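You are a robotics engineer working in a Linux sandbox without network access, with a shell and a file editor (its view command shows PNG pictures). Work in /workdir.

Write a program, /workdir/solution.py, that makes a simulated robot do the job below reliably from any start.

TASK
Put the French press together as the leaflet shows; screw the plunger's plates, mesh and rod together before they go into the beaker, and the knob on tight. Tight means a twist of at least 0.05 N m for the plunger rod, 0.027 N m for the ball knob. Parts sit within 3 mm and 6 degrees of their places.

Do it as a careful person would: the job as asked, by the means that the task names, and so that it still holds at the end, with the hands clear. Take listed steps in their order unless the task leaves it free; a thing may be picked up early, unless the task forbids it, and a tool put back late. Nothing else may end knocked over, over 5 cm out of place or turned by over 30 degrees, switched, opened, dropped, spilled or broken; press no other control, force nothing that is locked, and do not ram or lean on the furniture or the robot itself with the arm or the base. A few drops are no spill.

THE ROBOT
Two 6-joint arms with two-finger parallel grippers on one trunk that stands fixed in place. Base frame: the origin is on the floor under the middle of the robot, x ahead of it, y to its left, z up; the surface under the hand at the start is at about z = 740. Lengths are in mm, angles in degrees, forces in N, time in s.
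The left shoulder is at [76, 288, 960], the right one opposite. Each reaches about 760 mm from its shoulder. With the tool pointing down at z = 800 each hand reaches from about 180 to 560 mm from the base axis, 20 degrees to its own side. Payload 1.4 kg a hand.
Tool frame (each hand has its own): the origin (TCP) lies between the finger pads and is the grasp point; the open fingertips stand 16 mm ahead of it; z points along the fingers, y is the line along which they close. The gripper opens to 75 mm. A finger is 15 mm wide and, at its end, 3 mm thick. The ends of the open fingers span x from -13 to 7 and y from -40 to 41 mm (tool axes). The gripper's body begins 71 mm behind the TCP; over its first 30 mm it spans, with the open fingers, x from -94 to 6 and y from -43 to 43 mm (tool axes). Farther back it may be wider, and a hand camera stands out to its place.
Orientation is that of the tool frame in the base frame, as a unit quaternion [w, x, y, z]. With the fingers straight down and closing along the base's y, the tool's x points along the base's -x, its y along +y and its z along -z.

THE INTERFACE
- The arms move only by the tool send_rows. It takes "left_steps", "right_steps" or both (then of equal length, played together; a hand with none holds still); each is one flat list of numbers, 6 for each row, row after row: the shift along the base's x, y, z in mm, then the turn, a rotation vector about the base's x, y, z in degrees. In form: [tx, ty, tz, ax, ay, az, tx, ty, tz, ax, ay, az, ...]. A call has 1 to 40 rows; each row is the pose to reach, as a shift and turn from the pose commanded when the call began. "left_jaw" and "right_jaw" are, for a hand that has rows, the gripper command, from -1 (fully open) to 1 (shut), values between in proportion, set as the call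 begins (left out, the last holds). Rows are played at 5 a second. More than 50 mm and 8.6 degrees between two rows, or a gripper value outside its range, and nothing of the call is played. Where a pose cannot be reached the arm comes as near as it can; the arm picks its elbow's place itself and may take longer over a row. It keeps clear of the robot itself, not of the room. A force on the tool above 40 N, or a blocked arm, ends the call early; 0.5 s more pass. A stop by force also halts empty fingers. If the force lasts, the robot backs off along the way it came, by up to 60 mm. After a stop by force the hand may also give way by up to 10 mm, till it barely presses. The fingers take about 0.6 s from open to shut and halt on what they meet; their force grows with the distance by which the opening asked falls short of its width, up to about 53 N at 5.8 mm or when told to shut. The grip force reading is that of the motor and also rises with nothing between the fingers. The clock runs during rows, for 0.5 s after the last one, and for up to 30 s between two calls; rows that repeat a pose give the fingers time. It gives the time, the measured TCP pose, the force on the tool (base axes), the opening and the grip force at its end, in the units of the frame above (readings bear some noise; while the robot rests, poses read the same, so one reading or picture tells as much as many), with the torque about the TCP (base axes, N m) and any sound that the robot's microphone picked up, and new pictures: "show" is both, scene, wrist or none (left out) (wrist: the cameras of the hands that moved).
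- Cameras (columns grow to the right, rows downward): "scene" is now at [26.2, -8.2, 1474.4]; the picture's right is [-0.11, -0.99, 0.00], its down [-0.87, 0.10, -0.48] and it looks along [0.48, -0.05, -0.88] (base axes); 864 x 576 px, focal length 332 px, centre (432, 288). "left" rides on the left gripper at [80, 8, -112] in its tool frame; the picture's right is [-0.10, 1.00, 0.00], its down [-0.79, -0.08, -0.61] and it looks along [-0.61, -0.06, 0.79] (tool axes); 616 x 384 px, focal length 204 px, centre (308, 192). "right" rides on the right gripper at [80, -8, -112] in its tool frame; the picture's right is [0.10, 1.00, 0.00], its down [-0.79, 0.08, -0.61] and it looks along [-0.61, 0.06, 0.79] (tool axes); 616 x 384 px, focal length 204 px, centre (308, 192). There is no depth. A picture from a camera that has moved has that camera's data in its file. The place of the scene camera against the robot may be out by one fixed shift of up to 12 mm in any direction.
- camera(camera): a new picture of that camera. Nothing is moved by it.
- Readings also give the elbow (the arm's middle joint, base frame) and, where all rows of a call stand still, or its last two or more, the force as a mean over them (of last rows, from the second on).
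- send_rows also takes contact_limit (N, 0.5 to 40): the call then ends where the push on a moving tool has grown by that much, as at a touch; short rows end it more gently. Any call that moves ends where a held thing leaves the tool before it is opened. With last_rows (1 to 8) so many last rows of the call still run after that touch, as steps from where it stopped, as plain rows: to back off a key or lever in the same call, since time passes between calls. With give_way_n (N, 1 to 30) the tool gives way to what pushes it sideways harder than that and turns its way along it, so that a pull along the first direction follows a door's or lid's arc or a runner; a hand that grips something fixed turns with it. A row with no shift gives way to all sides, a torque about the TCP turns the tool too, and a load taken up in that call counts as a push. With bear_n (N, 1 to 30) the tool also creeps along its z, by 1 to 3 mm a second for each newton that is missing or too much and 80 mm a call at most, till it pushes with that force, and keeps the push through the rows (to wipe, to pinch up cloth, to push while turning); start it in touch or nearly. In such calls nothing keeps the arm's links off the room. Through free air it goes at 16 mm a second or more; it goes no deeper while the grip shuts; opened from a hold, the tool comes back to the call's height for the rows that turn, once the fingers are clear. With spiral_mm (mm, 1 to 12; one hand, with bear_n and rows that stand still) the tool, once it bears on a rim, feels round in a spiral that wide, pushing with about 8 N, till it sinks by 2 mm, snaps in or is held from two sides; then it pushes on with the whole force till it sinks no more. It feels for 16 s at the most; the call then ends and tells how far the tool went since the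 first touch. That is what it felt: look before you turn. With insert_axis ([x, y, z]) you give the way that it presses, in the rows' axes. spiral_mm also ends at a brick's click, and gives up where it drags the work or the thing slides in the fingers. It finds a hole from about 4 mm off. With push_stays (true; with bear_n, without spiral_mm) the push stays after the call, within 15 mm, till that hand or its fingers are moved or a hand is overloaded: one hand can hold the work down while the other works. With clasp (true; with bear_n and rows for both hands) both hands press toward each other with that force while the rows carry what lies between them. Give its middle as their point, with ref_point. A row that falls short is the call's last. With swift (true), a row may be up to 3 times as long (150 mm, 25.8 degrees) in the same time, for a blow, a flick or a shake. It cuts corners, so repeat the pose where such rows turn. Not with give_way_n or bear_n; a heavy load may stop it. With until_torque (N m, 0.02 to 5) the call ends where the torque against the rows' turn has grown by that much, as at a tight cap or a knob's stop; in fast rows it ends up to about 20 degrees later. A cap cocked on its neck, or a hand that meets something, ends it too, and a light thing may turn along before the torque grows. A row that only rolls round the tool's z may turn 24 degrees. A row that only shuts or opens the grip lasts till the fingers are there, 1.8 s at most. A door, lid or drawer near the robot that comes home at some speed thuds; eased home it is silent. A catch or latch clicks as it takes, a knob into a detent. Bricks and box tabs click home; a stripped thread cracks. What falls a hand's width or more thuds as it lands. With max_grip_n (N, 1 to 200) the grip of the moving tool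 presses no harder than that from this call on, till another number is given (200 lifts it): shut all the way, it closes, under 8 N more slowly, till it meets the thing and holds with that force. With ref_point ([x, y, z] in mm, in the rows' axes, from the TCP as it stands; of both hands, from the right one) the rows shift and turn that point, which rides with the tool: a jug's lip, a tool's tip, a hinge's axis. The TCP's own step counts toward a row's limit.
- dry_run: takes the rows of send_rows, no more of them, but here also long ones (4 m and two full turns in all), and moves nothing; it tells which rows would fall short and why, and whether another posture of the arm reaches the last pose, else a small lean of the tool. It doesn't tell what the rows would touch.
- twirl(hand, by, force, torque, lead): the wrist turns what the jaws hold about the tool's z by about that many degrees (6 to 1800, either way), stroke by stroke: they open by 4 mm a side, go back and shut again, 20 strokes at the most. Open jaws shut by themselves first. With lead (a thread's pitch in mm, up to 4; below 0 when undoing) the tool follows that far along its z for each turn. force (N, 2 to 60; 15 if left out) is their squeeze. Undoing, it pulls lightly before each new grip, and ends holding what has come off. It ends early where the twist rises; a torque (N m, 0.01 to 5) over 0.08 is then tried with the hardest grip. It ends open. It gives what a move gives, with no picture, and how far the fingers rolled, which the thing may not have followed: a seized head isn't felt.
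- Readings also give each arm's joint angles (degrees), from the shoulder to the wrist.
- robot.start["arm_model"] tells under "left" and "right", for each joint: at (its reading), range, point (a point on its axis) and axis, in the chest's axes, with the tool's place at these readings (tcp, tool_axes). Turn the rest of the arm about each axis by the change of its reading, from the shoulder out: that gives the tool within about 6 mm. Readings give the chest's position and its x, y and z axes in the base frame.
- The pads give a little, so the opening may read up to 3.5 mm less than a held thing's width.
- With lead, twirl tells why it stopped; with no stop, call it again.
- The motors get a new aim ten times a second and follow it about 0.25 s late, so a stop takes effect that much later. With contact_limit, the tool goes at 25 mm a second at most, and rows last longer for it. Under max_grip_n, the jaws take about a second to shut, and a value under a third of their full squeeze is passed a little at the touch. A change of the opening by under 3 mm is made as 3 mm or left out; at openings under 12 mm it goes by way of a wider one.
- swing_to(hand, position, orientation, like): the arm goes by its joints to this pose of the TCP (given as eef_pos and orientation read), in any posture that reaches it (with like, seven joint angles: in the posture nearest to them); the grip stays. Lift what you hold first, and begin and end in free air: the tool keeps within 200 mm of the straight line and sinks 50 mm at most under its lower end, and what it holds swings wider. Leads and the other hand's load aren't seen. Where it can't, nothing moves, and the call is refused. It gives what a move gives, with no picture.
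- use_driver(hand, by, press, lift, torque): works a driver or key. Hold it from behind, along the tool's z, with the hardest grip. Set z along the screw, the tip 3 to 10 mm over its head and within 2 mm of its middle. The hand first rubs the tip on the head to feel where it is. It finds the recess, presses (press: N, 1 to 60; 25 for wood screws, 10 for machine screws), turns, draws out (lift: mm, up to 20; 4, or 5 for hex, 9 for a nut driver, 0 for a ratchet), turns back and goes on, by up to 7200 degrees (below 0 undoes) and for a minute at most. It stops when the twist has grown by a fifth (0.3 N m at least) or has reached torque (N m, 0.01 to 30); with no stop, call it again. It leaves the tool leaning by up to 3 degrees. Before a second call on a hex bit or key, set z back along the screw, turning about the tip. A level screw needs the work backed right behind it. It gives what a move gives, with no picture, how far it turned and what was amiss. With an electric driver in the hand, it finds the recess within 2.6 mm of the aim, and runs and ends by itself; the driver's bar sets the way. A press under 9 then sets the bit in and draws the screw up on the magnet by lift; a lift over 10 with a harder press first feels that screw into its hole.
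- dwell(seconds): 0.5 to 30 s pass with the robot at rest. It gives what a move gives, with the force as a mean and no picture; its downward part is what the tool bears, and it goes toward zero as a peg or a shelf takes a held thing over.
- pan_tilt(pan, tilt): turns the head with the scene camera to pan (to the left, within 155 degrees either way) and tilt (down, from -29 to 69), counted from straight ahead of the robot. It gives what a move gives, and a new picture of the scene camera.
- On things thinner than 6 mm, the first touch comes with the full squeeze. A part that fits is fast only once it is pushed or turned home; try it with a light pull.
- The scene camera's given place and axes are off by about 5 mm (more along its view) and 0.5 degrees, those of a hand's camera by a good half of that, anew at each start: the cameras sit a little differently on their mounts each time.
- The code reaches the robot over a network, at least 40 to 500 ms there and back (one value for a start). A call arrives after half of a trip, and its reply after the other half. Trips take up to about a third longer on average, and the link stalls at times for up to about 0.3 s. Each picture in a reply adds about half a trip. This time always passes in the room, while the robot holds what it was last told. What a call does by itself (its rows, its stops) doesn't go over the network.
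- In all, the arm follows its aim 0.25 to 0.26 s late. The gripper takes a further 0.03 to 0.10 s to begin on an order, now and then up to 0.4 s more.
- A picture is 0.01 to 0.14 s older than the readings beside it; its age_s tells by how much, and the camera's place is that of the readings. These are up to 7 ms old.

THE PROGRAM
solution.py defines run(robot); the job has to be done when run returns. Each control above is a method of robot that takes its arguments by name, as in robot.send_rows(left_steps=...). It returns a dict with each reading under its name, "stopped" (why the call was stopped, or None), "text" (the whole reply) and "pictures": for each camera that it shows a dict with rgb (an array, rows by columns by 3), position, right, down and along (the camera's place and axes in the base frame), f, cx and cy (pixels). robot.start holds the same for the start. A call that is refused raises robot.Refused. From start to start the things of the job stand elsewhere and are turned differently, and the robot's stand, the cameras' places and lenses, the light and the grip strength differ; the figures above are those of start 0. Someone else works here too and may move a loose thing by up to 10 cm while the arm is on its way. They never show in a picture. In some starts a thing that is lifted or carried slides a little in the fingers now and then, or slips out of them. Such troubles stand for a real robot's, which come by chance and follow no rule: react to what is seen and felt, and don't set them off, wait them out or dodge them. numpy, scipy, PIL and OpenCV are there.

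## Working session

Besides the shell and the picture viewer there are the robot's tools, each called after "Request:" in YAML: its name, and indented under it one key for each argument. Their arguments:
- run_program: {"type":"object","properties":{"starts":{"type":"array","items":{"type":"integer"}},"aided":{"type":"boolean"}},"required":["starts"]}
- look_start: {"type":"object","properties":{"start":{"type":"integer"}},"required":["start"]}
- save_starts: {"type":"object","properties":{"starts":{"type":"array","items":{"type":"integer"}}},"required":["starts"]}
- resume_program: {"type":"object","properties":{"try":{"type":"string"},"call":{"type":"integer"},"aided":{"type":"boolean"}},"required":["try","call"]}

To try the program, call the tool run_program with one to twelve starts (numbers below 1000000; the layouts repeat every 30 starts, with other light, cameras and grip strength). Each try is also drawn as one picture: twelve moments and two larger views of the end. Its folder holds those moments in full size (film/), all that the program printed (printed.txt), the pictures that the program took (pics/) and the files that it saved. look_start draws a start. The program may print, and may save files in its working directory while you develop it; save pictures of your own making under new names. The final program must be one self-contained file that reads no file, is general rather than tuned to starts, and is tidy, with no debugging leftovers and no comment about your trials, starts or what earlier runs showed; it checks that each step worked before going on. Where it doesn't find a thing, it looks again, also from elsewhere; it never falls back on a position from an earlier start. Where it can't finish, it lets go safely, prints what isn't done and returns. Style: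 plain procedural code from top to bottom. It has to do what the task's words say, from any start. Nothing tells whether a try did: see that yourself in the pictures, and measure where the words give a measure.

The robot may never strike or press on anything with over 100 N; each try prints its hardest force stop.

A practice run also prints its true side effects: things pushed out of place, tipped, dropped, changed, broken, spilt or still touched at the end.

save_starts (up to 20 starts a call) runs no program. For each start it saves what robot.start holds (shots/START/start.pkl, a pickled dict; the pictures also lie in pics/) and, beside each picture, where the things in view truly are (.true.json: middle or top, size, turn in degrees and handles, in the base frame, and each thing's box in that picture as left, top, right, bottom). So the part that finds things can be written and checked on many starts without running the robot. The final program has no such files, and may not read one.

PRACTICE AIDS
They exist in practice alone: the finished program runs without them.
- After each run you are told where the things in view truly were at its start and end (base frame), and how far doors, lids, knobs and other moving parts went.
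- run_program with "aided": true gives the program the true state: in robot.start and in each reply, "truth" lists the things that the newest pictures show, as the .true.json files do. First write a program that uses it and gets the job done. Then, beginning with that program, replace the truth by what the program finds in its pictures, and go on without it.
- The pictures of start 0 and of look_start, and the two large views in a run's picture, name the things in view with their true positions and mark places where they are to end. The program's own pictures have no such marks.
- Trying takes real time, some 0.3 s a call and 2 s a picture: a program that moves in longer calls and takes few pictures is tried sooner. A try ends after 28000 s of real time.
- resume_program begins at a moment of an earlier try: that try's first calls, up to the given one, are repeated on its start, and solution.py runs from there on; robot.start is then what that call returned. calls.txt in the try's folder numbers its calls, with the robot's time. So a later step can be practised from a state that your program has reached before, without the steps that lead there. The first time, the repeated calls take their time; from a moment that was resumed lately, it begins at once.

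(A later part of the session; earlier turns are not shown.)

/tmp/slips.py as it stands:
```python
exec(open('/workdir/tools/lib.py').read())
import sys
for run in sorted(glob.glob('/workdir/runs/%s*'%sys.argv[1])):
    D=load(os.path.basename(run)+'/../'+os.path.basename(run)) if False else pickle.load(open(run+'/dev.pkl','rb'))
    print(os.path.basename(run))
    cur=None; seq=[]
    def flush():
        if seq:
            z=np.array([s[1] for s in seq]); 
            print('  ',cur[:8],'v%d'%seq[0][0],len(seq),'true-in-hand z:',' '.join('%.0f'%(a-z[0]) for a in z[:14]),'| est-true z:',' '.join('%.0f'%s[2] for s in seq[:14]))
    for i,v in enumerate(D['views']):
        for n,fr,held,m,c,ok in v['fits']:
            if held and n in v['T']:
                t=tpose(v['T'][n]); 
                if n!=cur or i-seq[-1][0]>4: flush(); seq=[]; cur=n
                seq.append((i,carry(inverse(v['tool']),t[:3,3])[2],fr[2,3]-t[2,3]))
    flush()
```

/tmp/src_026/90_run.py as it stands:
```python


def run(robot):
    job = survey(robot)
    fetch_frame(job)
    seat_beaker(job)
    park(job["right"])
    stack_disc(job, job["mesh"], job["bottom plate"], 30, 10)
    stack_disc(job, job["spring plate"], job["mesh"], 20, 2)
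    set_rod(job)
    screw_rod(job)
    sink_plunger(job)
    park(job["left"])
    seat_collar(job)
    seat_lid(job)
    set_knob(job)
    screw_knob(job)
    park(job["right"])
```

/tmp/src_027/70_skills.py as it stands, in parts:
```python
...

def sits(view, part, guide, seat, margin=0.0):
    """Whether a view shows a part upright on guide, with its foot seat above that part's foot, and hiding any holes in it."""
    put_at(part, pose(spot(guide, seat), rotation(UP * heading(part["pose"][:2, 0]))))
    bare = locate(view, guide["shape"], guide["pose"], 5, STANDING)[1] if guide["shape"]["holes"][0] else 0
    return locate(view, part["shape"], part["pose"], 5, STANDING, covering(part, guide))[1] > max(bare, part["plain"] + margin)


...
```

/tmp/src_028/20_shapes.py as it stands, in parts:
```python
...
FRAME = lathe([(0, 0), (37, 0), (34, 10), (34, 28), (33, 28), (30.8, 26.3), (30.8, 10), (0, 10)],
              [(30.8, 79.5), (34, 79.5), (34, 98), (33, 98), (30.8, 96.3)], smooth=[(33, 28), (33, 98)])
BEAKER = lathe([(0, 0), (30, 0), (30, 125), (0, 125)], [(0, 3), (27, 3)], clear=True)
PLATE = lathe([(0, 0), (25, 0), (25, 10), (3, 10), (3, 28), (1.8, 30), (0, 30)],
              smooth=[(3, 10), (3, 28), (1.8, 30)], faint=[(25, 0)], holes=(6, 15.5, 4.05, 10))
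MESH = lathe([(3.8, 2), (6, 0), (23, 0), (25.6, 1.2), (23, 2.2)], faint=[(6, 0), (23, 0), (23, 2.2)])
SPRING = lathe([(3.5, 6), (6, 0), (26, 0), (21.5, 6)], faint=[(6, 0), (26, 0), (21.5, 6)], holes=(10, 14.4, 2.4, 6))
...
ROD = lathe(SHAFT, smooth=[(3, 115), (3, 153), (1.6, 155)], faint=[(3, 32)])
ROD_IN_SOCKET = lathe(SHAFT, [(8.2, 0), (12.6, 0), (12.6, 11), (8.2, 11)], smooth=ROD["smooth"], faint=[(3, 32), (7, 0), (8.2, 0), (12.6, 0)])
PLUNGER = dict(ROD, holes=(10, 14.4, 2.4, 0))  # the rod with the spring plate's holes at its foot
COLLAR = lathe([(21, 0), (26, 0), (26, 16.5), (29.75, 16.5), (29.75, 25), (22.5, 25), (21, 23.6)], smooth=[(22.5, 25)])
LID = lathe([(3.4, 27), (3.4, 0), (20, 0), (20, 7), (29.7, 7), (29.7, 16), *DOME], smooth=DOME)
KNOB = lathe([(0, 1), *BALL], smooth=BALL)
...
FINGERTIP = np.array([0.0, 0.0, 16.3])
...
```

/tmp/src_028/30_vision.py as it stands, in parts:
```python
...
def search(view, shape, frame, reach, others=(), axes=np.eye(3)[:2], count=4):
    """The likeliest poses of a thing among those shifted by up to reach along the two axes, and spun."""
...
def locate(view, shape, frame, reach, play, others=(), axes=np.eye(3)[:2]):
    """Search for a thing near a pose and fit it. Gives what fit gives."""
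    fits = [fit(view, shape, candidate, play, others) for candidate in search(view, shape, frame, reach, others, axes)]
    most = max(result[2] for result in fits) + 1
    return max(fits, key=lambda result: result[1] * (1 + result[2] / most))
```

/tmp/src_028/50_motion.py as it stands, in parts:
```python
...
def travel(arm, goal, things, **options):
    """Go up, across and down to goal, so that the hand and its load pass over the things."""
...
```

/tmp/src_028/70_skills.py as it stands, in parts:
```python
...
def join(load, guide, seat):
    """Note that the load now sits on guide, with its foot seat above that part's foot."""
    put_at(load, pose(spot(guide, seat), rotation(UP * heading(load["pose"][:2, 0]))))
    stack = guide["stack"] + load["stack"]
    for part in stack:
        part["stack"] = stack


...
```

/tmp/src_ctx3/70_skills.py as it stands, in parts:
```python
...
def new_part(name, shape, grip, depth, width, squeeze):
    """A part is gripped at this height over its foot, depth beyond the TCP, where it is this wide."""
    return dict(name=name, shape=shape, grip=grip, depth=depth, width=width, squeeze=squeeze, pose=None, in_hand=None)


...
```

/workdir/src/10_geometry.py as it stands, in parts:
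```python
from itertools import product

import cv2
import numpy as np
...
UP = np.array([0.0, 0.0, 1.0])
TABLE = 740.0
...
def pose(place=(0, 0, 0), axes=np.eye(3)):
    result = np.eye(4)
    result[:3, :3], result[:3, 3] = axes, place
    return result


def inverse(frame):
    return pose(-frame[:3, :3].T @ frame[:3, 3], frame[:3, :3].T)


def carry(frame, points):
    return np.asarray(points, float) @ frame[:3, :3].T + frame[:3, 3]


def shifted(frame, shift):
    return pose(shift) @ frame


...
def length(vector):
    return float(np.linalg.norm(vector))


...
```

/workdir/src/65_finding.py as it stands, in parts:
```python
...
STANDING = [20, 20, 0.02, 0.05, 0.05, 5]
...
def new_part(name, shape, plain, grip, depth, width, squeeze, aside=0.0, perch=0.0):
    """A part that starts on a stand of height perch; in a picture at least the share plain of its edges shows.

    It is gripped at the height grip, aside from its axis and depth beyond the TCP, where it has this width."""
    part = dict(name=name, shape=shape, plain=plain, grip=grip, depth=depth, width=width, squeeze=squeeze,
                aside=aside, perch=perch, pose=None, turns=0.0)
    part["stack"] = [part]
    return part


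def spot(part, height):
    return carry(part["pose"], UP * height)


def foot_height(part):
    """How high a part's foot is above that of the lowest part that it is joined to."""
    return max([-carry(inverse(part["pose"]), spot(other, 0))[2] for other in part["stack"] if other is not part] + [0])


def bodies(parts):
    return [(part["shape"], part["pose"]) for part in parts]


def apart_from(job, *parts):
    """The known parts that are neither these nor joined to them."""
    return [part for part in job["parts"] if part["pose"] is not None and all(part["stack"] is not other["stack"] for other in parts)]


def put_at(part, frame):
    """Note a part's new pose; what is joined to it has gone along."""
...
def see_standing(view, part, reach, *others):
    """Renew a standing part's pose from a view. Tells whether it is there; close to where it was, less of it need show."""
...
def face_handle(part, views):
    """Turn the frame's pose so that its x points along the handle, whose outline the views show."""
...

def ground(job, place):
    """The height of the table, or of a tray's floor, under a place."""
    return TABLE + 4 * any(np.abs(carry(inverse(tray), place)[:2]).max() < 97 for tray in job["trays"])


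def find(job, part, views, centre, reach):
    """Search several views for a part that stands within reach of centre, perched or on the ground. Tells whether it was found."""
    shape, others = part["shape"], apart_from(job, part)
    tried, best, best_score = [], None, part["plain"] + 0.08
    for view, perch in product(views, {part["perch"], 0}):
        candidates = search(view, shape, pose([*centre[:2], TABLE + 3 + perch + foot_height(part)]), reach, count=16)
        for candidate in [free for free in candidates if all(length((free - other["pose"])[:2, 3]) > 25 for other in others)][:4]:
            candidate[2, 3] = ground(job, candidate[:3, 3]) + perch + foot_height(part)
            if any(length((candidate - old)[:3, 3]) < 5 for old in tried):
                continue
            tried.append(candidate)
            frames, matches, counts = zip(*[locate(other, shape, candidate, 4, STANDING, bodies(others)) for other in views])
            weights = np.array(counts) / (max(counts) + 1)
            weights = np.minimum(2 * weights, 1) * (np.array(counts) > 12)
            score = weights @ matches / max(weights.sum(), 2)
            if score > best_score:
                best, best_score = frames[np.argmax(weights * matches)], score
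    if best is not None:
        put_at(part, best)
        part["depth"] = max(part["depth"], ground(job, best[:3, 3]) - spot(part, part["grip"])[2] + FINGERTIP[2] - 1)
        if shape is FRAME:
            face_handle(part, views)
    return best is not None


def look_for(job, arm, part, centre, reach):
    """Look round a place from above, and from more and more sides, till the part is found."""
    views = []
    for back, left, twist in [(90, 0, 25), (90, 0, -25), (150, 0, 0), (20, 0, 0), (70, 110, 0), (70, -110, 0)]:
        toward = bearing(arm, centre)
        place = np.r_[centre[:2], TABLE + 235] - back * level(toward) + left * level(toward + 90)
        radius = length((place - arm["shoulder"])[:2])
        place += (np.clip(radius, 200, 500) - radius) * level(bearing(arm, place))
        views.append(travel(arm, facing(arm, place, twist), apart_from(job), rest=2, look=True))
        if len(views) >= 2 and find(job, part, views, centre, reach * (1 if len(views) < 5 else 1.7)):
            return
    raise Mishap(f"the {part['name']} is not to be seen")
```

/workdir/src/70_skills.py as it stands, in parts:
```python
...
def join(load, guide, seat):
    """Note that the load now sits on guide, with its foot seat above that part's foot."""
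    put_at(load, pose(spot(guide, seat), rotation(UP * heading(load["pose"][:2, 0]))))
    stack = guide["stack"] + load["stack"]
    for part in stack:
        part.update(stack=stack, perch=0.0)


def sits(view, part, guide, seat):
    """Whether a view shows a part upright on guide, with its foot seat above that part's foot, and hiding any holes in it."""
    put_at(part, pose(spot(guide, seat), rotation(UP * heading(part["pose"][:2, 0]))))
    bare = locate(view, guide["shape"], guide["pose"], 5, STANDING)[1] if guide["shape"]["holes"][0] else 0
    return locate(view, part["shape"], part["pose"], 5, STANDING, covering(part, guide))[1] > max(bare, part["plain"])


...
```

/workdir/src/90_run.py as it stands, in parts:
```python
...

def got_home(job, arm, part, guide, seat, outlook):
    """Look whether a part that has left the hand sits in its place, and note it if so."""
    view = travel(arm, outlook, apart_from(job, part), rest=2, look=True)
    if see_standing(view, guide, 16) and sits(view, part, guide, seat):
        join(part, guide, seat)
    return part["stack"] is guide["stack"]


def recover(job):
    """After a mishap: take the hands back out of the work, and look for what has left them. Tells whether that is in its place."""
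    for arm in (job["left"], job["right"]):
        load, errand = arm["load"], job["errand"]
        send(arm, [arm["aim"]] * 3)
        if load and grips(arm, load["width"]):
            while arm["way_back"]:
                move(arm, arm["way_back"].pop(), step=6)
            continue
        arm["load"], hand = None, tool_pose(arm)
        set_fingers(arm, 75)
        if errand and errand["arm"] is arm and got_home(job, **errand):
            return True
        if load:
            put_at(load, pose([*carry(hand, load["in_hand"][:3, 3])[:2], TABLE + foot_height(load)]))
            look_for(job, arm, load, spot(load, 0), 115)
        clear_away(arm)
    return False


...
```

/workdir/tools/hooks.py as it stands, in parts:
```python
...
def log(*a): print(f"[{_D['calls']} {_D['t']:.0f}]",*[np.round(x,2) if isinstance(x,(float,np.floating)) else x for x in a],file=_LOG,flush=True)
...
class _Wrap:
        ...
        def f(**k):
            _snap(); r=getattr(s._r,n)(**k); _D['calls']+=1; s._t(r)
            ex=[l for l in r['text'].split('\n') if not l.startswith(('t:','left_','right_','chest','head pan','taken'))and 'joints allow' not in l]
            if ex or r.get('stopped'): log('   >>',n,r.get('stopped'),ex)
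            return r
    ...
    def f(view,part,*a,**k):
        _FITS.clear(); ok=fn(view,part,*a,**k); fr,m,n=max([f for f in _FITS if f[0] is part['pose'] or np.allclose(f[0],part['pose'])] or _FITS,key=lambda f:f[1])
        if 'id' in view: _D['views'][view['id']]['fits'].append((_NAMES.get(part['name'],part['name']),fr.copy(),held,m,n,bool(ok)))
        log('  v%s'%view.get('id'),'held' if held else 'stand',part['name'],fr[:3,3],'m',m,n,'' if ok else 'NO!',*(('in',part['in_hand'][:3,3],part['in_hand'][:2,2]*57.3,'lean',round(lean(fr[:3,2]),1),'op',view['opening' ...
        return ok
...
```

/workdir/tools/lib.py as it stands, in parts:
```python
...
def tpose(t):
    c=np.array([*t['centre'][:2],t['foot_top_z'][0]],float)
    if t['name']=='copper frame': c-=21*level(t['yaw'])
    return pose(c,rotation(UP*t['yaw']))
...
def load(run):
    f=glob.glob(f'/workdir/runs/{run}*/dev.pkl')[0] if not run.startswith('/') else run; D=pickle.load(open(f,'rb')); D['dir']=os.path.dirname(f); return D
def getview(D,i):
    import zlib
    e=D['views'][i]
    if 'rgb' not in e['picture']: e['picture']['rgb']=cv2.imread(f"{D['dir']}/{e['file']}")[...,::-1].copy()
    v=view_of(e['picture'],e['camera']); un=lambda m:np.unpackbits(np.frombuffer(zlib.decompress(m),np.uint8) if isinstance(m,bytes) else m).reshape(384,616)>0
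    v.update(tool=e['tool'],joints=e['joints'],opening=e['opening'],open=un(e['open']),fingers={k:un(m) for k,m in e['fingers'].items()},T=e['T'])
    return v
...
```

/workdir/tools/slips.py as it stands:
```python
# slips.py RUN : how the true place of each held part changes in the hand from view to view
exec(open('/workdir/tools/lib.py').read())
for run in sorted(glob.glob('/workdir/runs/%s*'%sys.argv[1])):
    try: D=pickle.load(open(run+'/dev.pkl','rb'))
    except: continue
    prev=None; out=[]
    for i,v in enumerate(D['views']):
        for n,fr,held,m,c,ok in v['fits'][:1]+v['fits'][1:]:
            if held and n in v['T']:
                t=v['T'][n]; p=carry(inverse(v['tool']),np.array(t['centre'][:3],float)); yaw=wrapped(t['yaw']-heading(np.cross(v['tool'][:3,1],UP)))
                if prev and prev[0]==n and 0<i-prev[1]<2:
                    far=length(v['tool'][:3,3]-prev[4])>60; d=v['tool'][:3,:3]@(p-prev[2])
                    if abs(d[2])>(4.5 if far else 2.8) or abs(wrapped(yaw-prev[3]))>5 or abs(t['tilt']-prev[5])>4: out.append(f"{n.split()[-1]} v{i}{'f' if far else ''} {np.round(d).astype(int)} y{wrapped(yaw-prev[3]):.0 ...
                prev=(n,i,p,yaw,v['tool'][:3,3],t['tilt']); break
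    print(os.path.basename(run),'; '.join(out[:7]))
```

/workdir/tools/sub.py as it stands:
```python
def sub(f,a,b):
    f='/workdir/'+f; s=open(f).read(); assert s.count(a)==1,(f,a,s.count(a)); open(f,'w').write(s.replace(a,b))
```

```bash
cd /workdir && python3 - <<'E'
exec(open('tools/sub.py').read())
sub('src/90_run.py','''    view = travel(arm, outlook, apart_from(job, part), rest=2, look=True)
    if see_standing(view, guide, 16) and sits(view, part, guide, seat):
''','''    if sits(travel(arm, outlook, apart_from(job, part), rest=2, look=True), part, guide, seat):
''')
E
cat > /tmp/sits.py <<'E'
exec(open('/workdir/tools/lib.py').read())
import collections,re
R=collections.defaultdict(list)
for run in sorted(glob.glob('/workdir/runs/028*')):
    try: D=load(os.path.basename(run))
    except Exception: continue
    L=open(run+'/log.txt').read().split('\n')
    # view after each let_go
    ev={}
    for k,l in enumerate(L):
        m=re.search(r'\] ([A-Z_]+) ',l)
        if m:
            c=int(l[1:].split()[0]); ev[m.group(1)]=max(i for i,v in enumerate(D['views']) if v['call']<=c) if any(v['call']<=c for v in D['views']) else None
    def test(i,shape,guide,gshape,seat,cov):
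        v=getview(D,i); f=[x for x in D['views'][i]['fits'] if not x[2]]
        if not f: return None
        n,fr=f[-1][:2]; base=pose([fr[0,3],fr[1,3],guide])
        p=shifted(base,UP*seat)
        return round(locate(v,shape,p,5,STANDING,[(s,shifted(base,UP*h)) for s,h in cov])[1],2)
    fb=[(FRAME,0),(BEAKER,10)]
    for name,sh,g,seat,cov,before,after in [('beaker',BEAKER,740,10,[(FRAME,0)],'FETCH_FRAME','SEAT_BEAKER'),('plunger',PLUNGER,740,31,fb,'SEAT_BEAKER','SINK_PLUNGER'),
        ('collar',COLLAR,740,118.5,fb+[(ROD,31)],'SINK_PLUNGER','SEAT_COLLAR'),('lid',LID,740,136.5,fb+[(ROD,31),(COLLAR,118.5)],'SEAT_COLLAR','SEAT_LID'),
        ('knob',KNOB,740,176.5,fb+[(ROD,31),(COLLAR,118.5),(LID,136.5)],'SEAT_LID','SCREW_KNOB'),('rod',ROD,744,18,[(SPRING,12)],'STACK_SPRING_PLATE','SCREW_ROD')]:
        if before in ev and after in ev:
            R[name].append((test(ev[before],sh,g,None,seat,cov),test(ev[after],sh,g,None,seat,cov)))
for n,r in R.items(): print(n,'absent',[a for a,b in r],'present',[b for a,b in r])
E
python3 /tmp/sits.py
```

```text
beaker absent [0.41, 0.38, 0.42, 0.31, 0.43, 0.36, 0.32, 0.43, 0.4, 0.41, 0.37] present [0.63, 0.5, 0.5, 0.63, 0.58, 0.58, 0.54, 0.54, 0.62, 0.54, 0.6]
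plunger absent [0.3, 0.25, 0.21, 0.25, 0.2, 0.21, 0.2, 0.35, 0.31, 0.26, 0.17] present [0.53, 0.5, 0.44, 0.63, 0.36, 0.47, 0.39, 0.48, 0.51, 0.73, 0.47]
collar absent [0.36, 0.25, 0.27, 0.27, 0.23, 0.26, 0.27, 0.33, 0.27, 0.41, 0.26] present [0.83, 0.7, 0.75, 0.76, 0.84, 0.74, 0.73, 0.83, 0.83, 0.77, 0.73]
lid absent [0.53, 0.47, 0.58, 0.43, 0.51, 0.45, 0.54, 0.52, 0.55, 0.48, 0.5] present [0.86, 0.86, 0.87, 0.86, 0.91, 0.83, 0.71, 0.91, 0.88, 0.9, 0.91]
knob absent [0.28, 0.29, 0.31, 0.21, 0.23, 0.25, 0.23, 0.31, 0.29, 0.21, 0.2] present [0.97, 0.9, 0.86, 0.84, 0.87, 0.91, 0.74, 0.93, 0.9, 0.93, 0.87]
rod absent [0.48, 0.46, 0.41, 0.29, 0.43, 0.3, 0.52, 0.45, 0.3, 0.5, 0.45] present [0.76, 0.75, 0.69, 0.77, 0.69, 0.7, 0.67, 0.82, 0.6, 0.89, 0.77]
```

```bash
cd /workdir && python3 - <<'E'
exec(open('tools/sub.py').read())
sub('src/70_skills.py','''def sits(view, part, guide, seat):''','''def sits(view, part, guide, seat, margin=0.0):''')
sub('src/70_skills.py','''[1] > max(bare, part["plain"])''','''[1] > max(bare, part["plain"] + margin)''')
sub('src/90_run.py','''def got_home(job, arm, part, guide, seat, outlook):''','''def got_home(job, margin, arm, part, guide, seat, outlook):''')
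sub('src/90_run.py','''look=True), part, guide, seat):''','''look=True), part, guide, seat, margin):''')
sub('src/90_run.py','''got_home(job, **errand)''','''got_home(job, 0.17 if load else 0, **errand)''')
E
cat > /tmp/findtest.py <<'E'
exec(open('/workdir/tools/lib.py').read())
import time
for run in sorted(glob.glob('/workdir/runs/028*'))[int(sys.argv[1])::2]:
    try: D=load(os.path.basename(run))
    except Exception: continue
    class R: pass
    parts=[new_part("bottom plate", PLATE, 0.55, 5, 10, 50, 30), new_part("spring plate", SPRING, 0.46, 3, 6, 52, 30, perch=12), new_part("rod", ROD_IN_SOCKET, 0.42, 125, 0, 6, 200), new_part("mesh", MESH, 0.5, 1, 6.5, 51.5, 30, perch=12)]
    T=D['views'][5]['T']; job=dict(parts=parts,trays=[tpose(T['teal tray']),tpose(T['blue tray'])])
    views=[getview(D,i) for i in range(4)]; out=[]; t0=time.time()
    for p,n in zip(parts,['bottom plate','spring plate','plunger rod','mesh disc']):
        ok=find(job,p,views,job['trays'][1][:3,3],100); out.append((np.round((p['pose']-tpose(T[n]))[:3,3]).astype(int).tolist(),p['depth']) if ok else None)
    print(os.path.basename(run),out,round(time.time()-t0))
E
(python3 /tmp/findtest.py 0 & python3 /tmp/findtest.py 1; wait)
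```

```text
028_start32 [([0, 3, 0], np.float64(10.29999491079359)), ([1, 4, 0], 6), ([-1, 8, 0], 0), ([1, 4, 0], 6.5)] 26
028_start34 [([1, 0, 0], np.float64(10.299932969804832)), ([4, 0, 0], 6), ([2, 1, 0], 0), ([3, 0, 0], 6.5)] 22
028_start46 [([1, 2, 0], np.float64(10.299951566345204)), ([0, 1, 0], 6), ([2, 0, 0], 0), ([2, 1, 0], 6.5)] 31
028_start52 [([-3, -6, 0], np.float64(10.299957298078358)), ([-4, -7, 0], 6), ([-2, -8, 0], 0), ([9, -104, -12], np.float64(14.30000883972598))] 28
028_start58 [([0, -1, 0], np.float64(10.299944710095861)), ([1, -2, 0], 6), ([1, -2, 0], 0), ([-4, 5, 0], 6.5)] 20
028_start31 [([-2, 2, 0], np.float64(10.299943421484091)), ([8, 1, -12], np.float64(12.299965479233084)), ([0, 2, 0], 0), ([0, 2, 0], 6.5)] 23
028_start33 [([2, 0, 0], np.float64(10.300028597815345)), ([0, 1, 0], 6), ([3, -1, 0], 0), ([3, -2, 0], 6.5)] 35
028_start35 [([2, 3, 0], np.float64(10.299956617159229)), ([3, 4, 0], 6), ([4, 4, 0], 0), ([3, 2, 0], 6.5)] 33
028_start42 [None, ([-1, -4, 0], 6), ([0, -9, 0], 0), ([-93, -7, 0], 6.5)] 22
028_start48 [([-1, -2, 0], np.float64(10.300005128565477)), ([-1, 0, 0], 6), ([0, -1, 0], 0), ([0, 0, 0], 6.5)] 20
028_start57 [([-1, -6, 0], np.float64(10.299990765165422)), ([-2, -5, 0], 6), ([-1, -4, 0], 0), ([-1, -6, 0], 6.5)] 22
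```

```bash
cd /workdir && grep -h "find " runs/028_start42/log.txt runs/028_start52/log.txt | head -24 | cut -c1-150; grep -c "find .* False" runs/028_*/log.txt runs/027_*/log.txt | grep -v ":0"
```

```text
[8 21] find bottom plate True [1, 3, 5, 7] [403.4 131.2 744. ] | 405 140 744 t0 y-90
[8 21] find spring plate True [1, 3, 5, 7] [493.3  41.6 756. ] | 495 50 756 t0 y-90
[8 21] find rod True [1, 3, 5, 7] [398.8  42.9 744. ] | 405 50 744 t0 y-90
[8 21] find mesh True [1, 3, 5, 7] [495.6 132.5 756. ] | 495 140 756 t0 y-90
[14 69] find lid True [11, 13, 15, 17] [ 348.6 -437.4  744. ] | 346 -438 744 t0 y-89
[14 69] find collar True [11, 13, 15, 17] [ 442.6 -339.5  744. ] | 440 -340 744 t0 y-89
[14 69] find knob True [11, 13, 15, 17] [ 346.4 -341.5  744. ] | 344 -342 744 t0 y-89
[14 69] find beaker True [11, 13, 15, 17] [ 445.8 -435.8  744. ] | 442 -436 744 t0 y-89
[16 86] find frame True [20, 21] [ 468.9 -158.9  740. ] | 465 -159 740 t0 y-55
[8 22] find bottom plate True [1, 3, 5, 7] [353.  183.1 744. ] | 355 190 744 t0 y-90
[8 22] find spring plate True [1, 3, 5, 7] [442.   92.7 756. ] | 445 100 756 t0 y-90
[8 22] find rod True [1, 3, 5, 7] [352.6  92.3 744. ] | 355 100 744 t0 y-90
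[8 22] find mesh True [1, 3, 5, 7] [444.2 183.  756. ] | 445 190 756 t0 y-90
[14 69] find lid True [11, 13, 15, 17] [ 328.7 -413.   744. ] | 330 -412 744 t0 y-83
[14 69] find collar True [11, 13, 15, 17] [ 411.8 -306.2  744. ] | 414 -305 744 t0 y-83
[14 69] find knob True [11, 13, 15, 17] [ 316.9 -319.1  744. ] | 319 -317 744 t0 y-83
[14 69] find beaker True [11, 13, 15, 17] [ 425.5 -401.5  744. ] | 426 -401 744 t0 y-83
[16 91] find frame True [20, 21] [ 401.2 -150.5  740. ] | 404 -149 740 t0 y159
runs/028_start48/log.txt:5
```

```bash
cd /workdir && python3 - <<'E'
exec(open('tools/sub.py').read())
s=open('src/65_finding.py').read()
a=s.index('def find('); b=s.index('def look_for')
s=s[:a]+'''def find(job, part, views, centre, reach):
    """Search several views for a part that stands within reach of centre, perched or on the ground. Tells whether it was found."""
    shape, others = part["shape"], apart_from(job, part)
    tried, best, best_score = [], None, part["plain"] + 0.08

    def vacant(frame):
        return all(length((frame - other["pose"])[:2, 3]) > 25 for other in others)

    for view, perch in product(views, {part["perch"], 0}):
        candidates = search(view, shape, pose([*centre[:2], TABLE + 3 + perch + foot_height(part)]), reach, count=16)
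        for candidate in list(filter(vacant, candidates))[:4]:
            candidate[2, 3] = ground(job, candidate[:3, 3]) + perch + foot_height(part)
            if any(length((candidate - old)[:3, 3]) < 5 for old in tried):
                continue
            tried.append(candidate)
            frames, matches, counts = zip(*[locate(other, shape, candidate, 4, STANDING, bodies(others)) for other in views])
            weights = np.minimum(2 * np.array(counts) / (max(counts) + 1), 1) * (np.array(counts) > 12)
            frame = frames[np.argmax(weights * matches)]
            score = weights @ matches / max(weights.sum(), 2) + 0.1 * (perch > 0)
            if score > best_score and vacant(frame):
                best, best_score = frame, score
    if best is not None:
        put_at(part, best)
        part["depth"] = max(part["depth"], ground(job, best[:3, 3]) - spot(part, part["grip"])[2] + FINGERTIP[2] - 1)
        if shape is FRAME:
            face_handle(part, views)
    return best is not None


'''+s[b:]
open('src/65_finding.py','w').write(s)
E
sed -i 's/for i in range(4)\]/for i in (1,3,5,7)]/; s/,p\[.depth.\]) if ok/) if ok/; s#/runs/028\*#/runs/02[78]*#' /tmp/findtest.py; sed -i 's/^            if score > best_score and vacant(frame):/            if "SC" in globals(): SC.append((round(score,2),perch))\n&/' src/65_finding.py
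sed -i 's/^import time/import time; SC=[]/; s/ok=find(job/SC.clear(); ok=find(job/; s/ if ok else None)/ if ok else None); out+=[[max([s for s,q in SC if q==h]+[0]).__float__() for h in (12,0)]]*(p["perch"]>0)/' /tmp/findtest.py
(python3 /tmp/findtest.py 0 & python3 /tmp/findtest.py 1; wait); sed -i '/"SC" in globals/d' src/65_finding.py
```

```text
027_start11 [[-1, -1, 0], [-3, -2, 0], [1.02, 0.91], [-2, -2, 0], [-2, -3, 0], [1.02, 0.74]] 30
027_start16 [[1, 1, 0], [1, 0, 0], [1.08, 0.96], [4, -1, 0], [2, 0, 0], [0.88, 0.77]] 30
027_start22 [[-3, -7, 0], [-2, -6, 0], [1.04, 0.93], [-2, -7, 0], [-3, -6, 0], [0.96, 0.73]] 18
027_start28 [[-1, -1, 0], [-1, 0, 0], [1.03, 0.93], [1, -1, 0], [-1, -1, 0], [1.03, 0.79]] 19
027_start4 [[0, 0, 0], [0, 0, 0], [1.06, 0.96], [1, 0, 0], [0, 0, 0], [0.97, 0.7]] 22
027_start9 [[-1, -8, 0], [-2, -8, 0], [0.98, 0.85], [-3, -8, 0], [-1, -8, 0], [0.82, 0.63]] 18
028_start32 [[1, 4, 0], [0, 4, 0], [1.01, 0.91], [1, 4, 0], [1, 4, 0], [1.01, 0.68]] 23
028_start34 [[1, 0, 0], [1, -1, 0], [1.06, 0.93], [2, 1, 0], [1, 0, 0], [0.97, 0.64]] 20
028_start46 [[2, 2, 0], [1, 2, 0], [1.01, 0.9], [3, 1, 0], [1, 3, 0], [0.9, 0.62]] 20
028_start52 [[-2, -7, 0], [-3, -7, 0], [1.01, 0.9], [-2, -8, 0], [-1, -7, 0], [0.85, 0.66]] 17
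028_start58 [[1, 0, 0], [0, -2, 0], [0.97, 0.83], [1, -2, 0], [3, -1, 0], [0.8, 0.61]] 21
027_start0 [[-1, -7, 0], [-3, -7, 0], [0.94, 0.8], [0, -8, 0], [-2, -7, 0], [1.03, 0.77]] 21
027_start12 [[-6, -8, 0], [-6, -8, 0], [1.05, 0.95], [-3, -6, 0], [-6, -8, 0], [0.95, 0.74]] 21
027_start18 [[0, 0, 0], [0, 0, 0], [0.85, 0.74], [0, -1, 0], [9, -2, -12], [0.86, 0.88]] 24
027_start27 [[-1, -2, 0], [-2, -5, 0], [1.0, 0.87], [-2, -4, 0], [-2, -5, 0], [0.72, 0.65]] 27
027_start3 [[2, 3, 0], [1, 1, 0], [0.86, 0.67], [1, 1, 0], [1, 1, 0], [0.82, 0.58]] 27
027_start5 [[4, 4, 0], [3, 4, 0], [0.94, 0.82], [3, 4, 0], [6, 2, 0], [0.7, 0.67]] 22
028_start31 [[-1, 2, 0], [-1, 2, 0], [1.04, 0.93], [0, 2, 0], [0, 3, 0], [0.94, 0.71]] 19
028_start33 [[2, 0, 0], [0, 0, 0], [1.03, 0.93], [1, 1, 0], [1, 0, 0], [1.01, 0.8]] 20
028_start35 [[3, 4, 0], [2, 4, 0], [1.02, 0.91], [4, 4, 0], [3, 4, 0], [0.96, 0.72]] 19
028_start42 [[-2, -9, 0], [-2, -8, 0], [0.9, 0.77], [0, -9, 0], [1, -7, 0], [0.77, 0.58]] 18
028_start48 [[-1, -1, 0], [0, 0, 0], [1.06, 0.96], [0, 0, 0], [0, 0, 0], [1.03, 0.77]] 18
028_start57 [[-1, -5, 0], [-3, -5, 0], [1.06, 0.96], [-2, -4, 0], [-1, -5, 0], [1.06, 0.77]] 18
```

```bash
cd /workdir && python3 - <<'E'
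exec(open('tools/sub.py').read())
s=open('src/65_finding.py').read()
a=s.index('def ground('); b=s.index('def look_for')
s=s[:a]+'''def clearance(part, place):
    """How high above the ground a part's foot is where it stands at a place: on its perch, or on the parts joined to it."""
    perched = part["home"] is None or length((place - part["home"])[:2]) < 20
    return part["perch"] * perched + foot_height(part)


def rest_height(job, part, place):
    """The height of a part's foot where it stands at a place, in a tray or on the table."""
    in_tray = any(np.abs(carry(inverse(tray), place)[:2]).max() < 97 for tray in job["trays"])
    return TABLE + 4 * in_tray + clearance(part, place)


def find(job, part, views, centre, reach):
    """Search several views for a part that stands within reach of centre. Tells whether it was found."""
    shape, others = part["shape"], apart_from(job, part)
    tried, best, best_score = [], None, part["plain"] + 0.08

    def vacant(frame):
        return all(length((frame - other["pose"])[:2, 3]) > 25 for other in others)

    for view in views:
        candidates = search(view, shape, pose([*centre[:2], rest_height(job, part, centre)]), reach, count=16)
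        for candidate in list(filter(vacant, candidates))[:4]:
            sight = (candidate - view["camera"])[:3, 3]
            candidate = shifted(candidate, sight / sight[2] * (rest_height(job, part, candidate[:3, 3]) - candidate[2, 3]))
            if any(length((candidate - old)[:2, 3]) < 5 for old in tried):
                continue
            tried.append(candidate)
            frames, matches, counts = zip(*[locate(other, shape, candidate, 4, STANDING, bodies(others)) for other in views])
            weights = np.minimum(2 * np.array(counts) / (max(counts) + 1), 1) * (np.array(counts) > 12)
            frame, score = frames[np.argmax(weights * matches)], weights @ matches / max(weights.sum(), 2)
            if score > best_score and vacant(frame):
                best, best_score = frame, score
    if best is not None:
        put_at(part, best)
        part["home"] = spot(part, 0) if part["home"] is None else part["home"]
        part["depth"] = max(part["depth"], FINGERTIP[2] - 1 - part["grip"] - clearance(part, spot(part, 0)))
        if shape is FRAME:
            face_handle(part, views)
    return best is not None


'''+s[b:]
open('src/65_finding.py','w').write(s)
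sub('src/65_finding.py','perch=perch, pose=None,','perch=perch, pose=None, home=None,')
sub('src/10_geometry.py','from itertools import product\n\n','')
sub('src/70_skills.py','part.update(stack=stack, perch=0.0)','part["stack"] = stack')
E
sed -i 's/; out+=.*$//' /tmp/findtest.py; sed -i 's#/runs/02\[78\]\*#/runs/027*#' /tmp/findtest.py; (python3 /tmp/findtest.py 0 & python3 /tmp/findtest.py 1; wait); python3 tools/build.py tools/hooks.py; python3 tools/names.py | grep -v unused
```

```text
027_start0 [[-1, -7, 0], [-3, -7, 0], [0, -8, 0], [-2, -7, 0]] 12
027_start12 [[-6, -8, 0], [-6, -8, 0], [-3, -6, 0], [-6, -8, 0]] 13
027_start18 [[0, 0, 0], [0, 0, 0], [0, -1, 0], [-1, -1, 0]] 14
027_start27 [[-1, -2, 0], [-2, -5, 0], [-2, -4, 0], [-2, -5, 0]] 13
027_start3 [[2, 3, 0], [1, 1, 0], [1, 1, 0], [1, 1, 0]] 16
027_start5 [[4, 4, 0], [3, 4, 0], [3, 4, 0], [6, 2, 0]] 14
027_start11 [[-1, -1, 0], [-3, -2, 0], [-2, -2, 0], [-2, -2, 0]] 13
027_start16 [[1, 1, 0], [1, 0, 0], [2, 0, 0], [2, 0, 0]] 14
027_start22 [[-3, -7, 0], [-2, -6, 0], [-2, -7, 0], [-3, -6, 0]] 11
027_start28 [[-1, -1, 0], [-1, 0, 0], [1, -1, 0], [-1, -1, 0]] 13
027_start4 [[0, 0, 0], [0, 0, 0], [1, 0, 0], [0, 0, 0]] 18
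027_start9 [[-1, -8, 0], [-2, -8, 0], [-2, -8, 0], [-2, -9, 0]] 15
undefined STATE in restore
undefined STATE_CALL in restore
```

```bash
cd /workdir && sed -i 's/part\["home"\])\[:2\]) < 20/part["home"])[:2]) < 25/' src/65_finding.py && python3 tools/build.py tools/hooks.py
```

```text
(no output)
```

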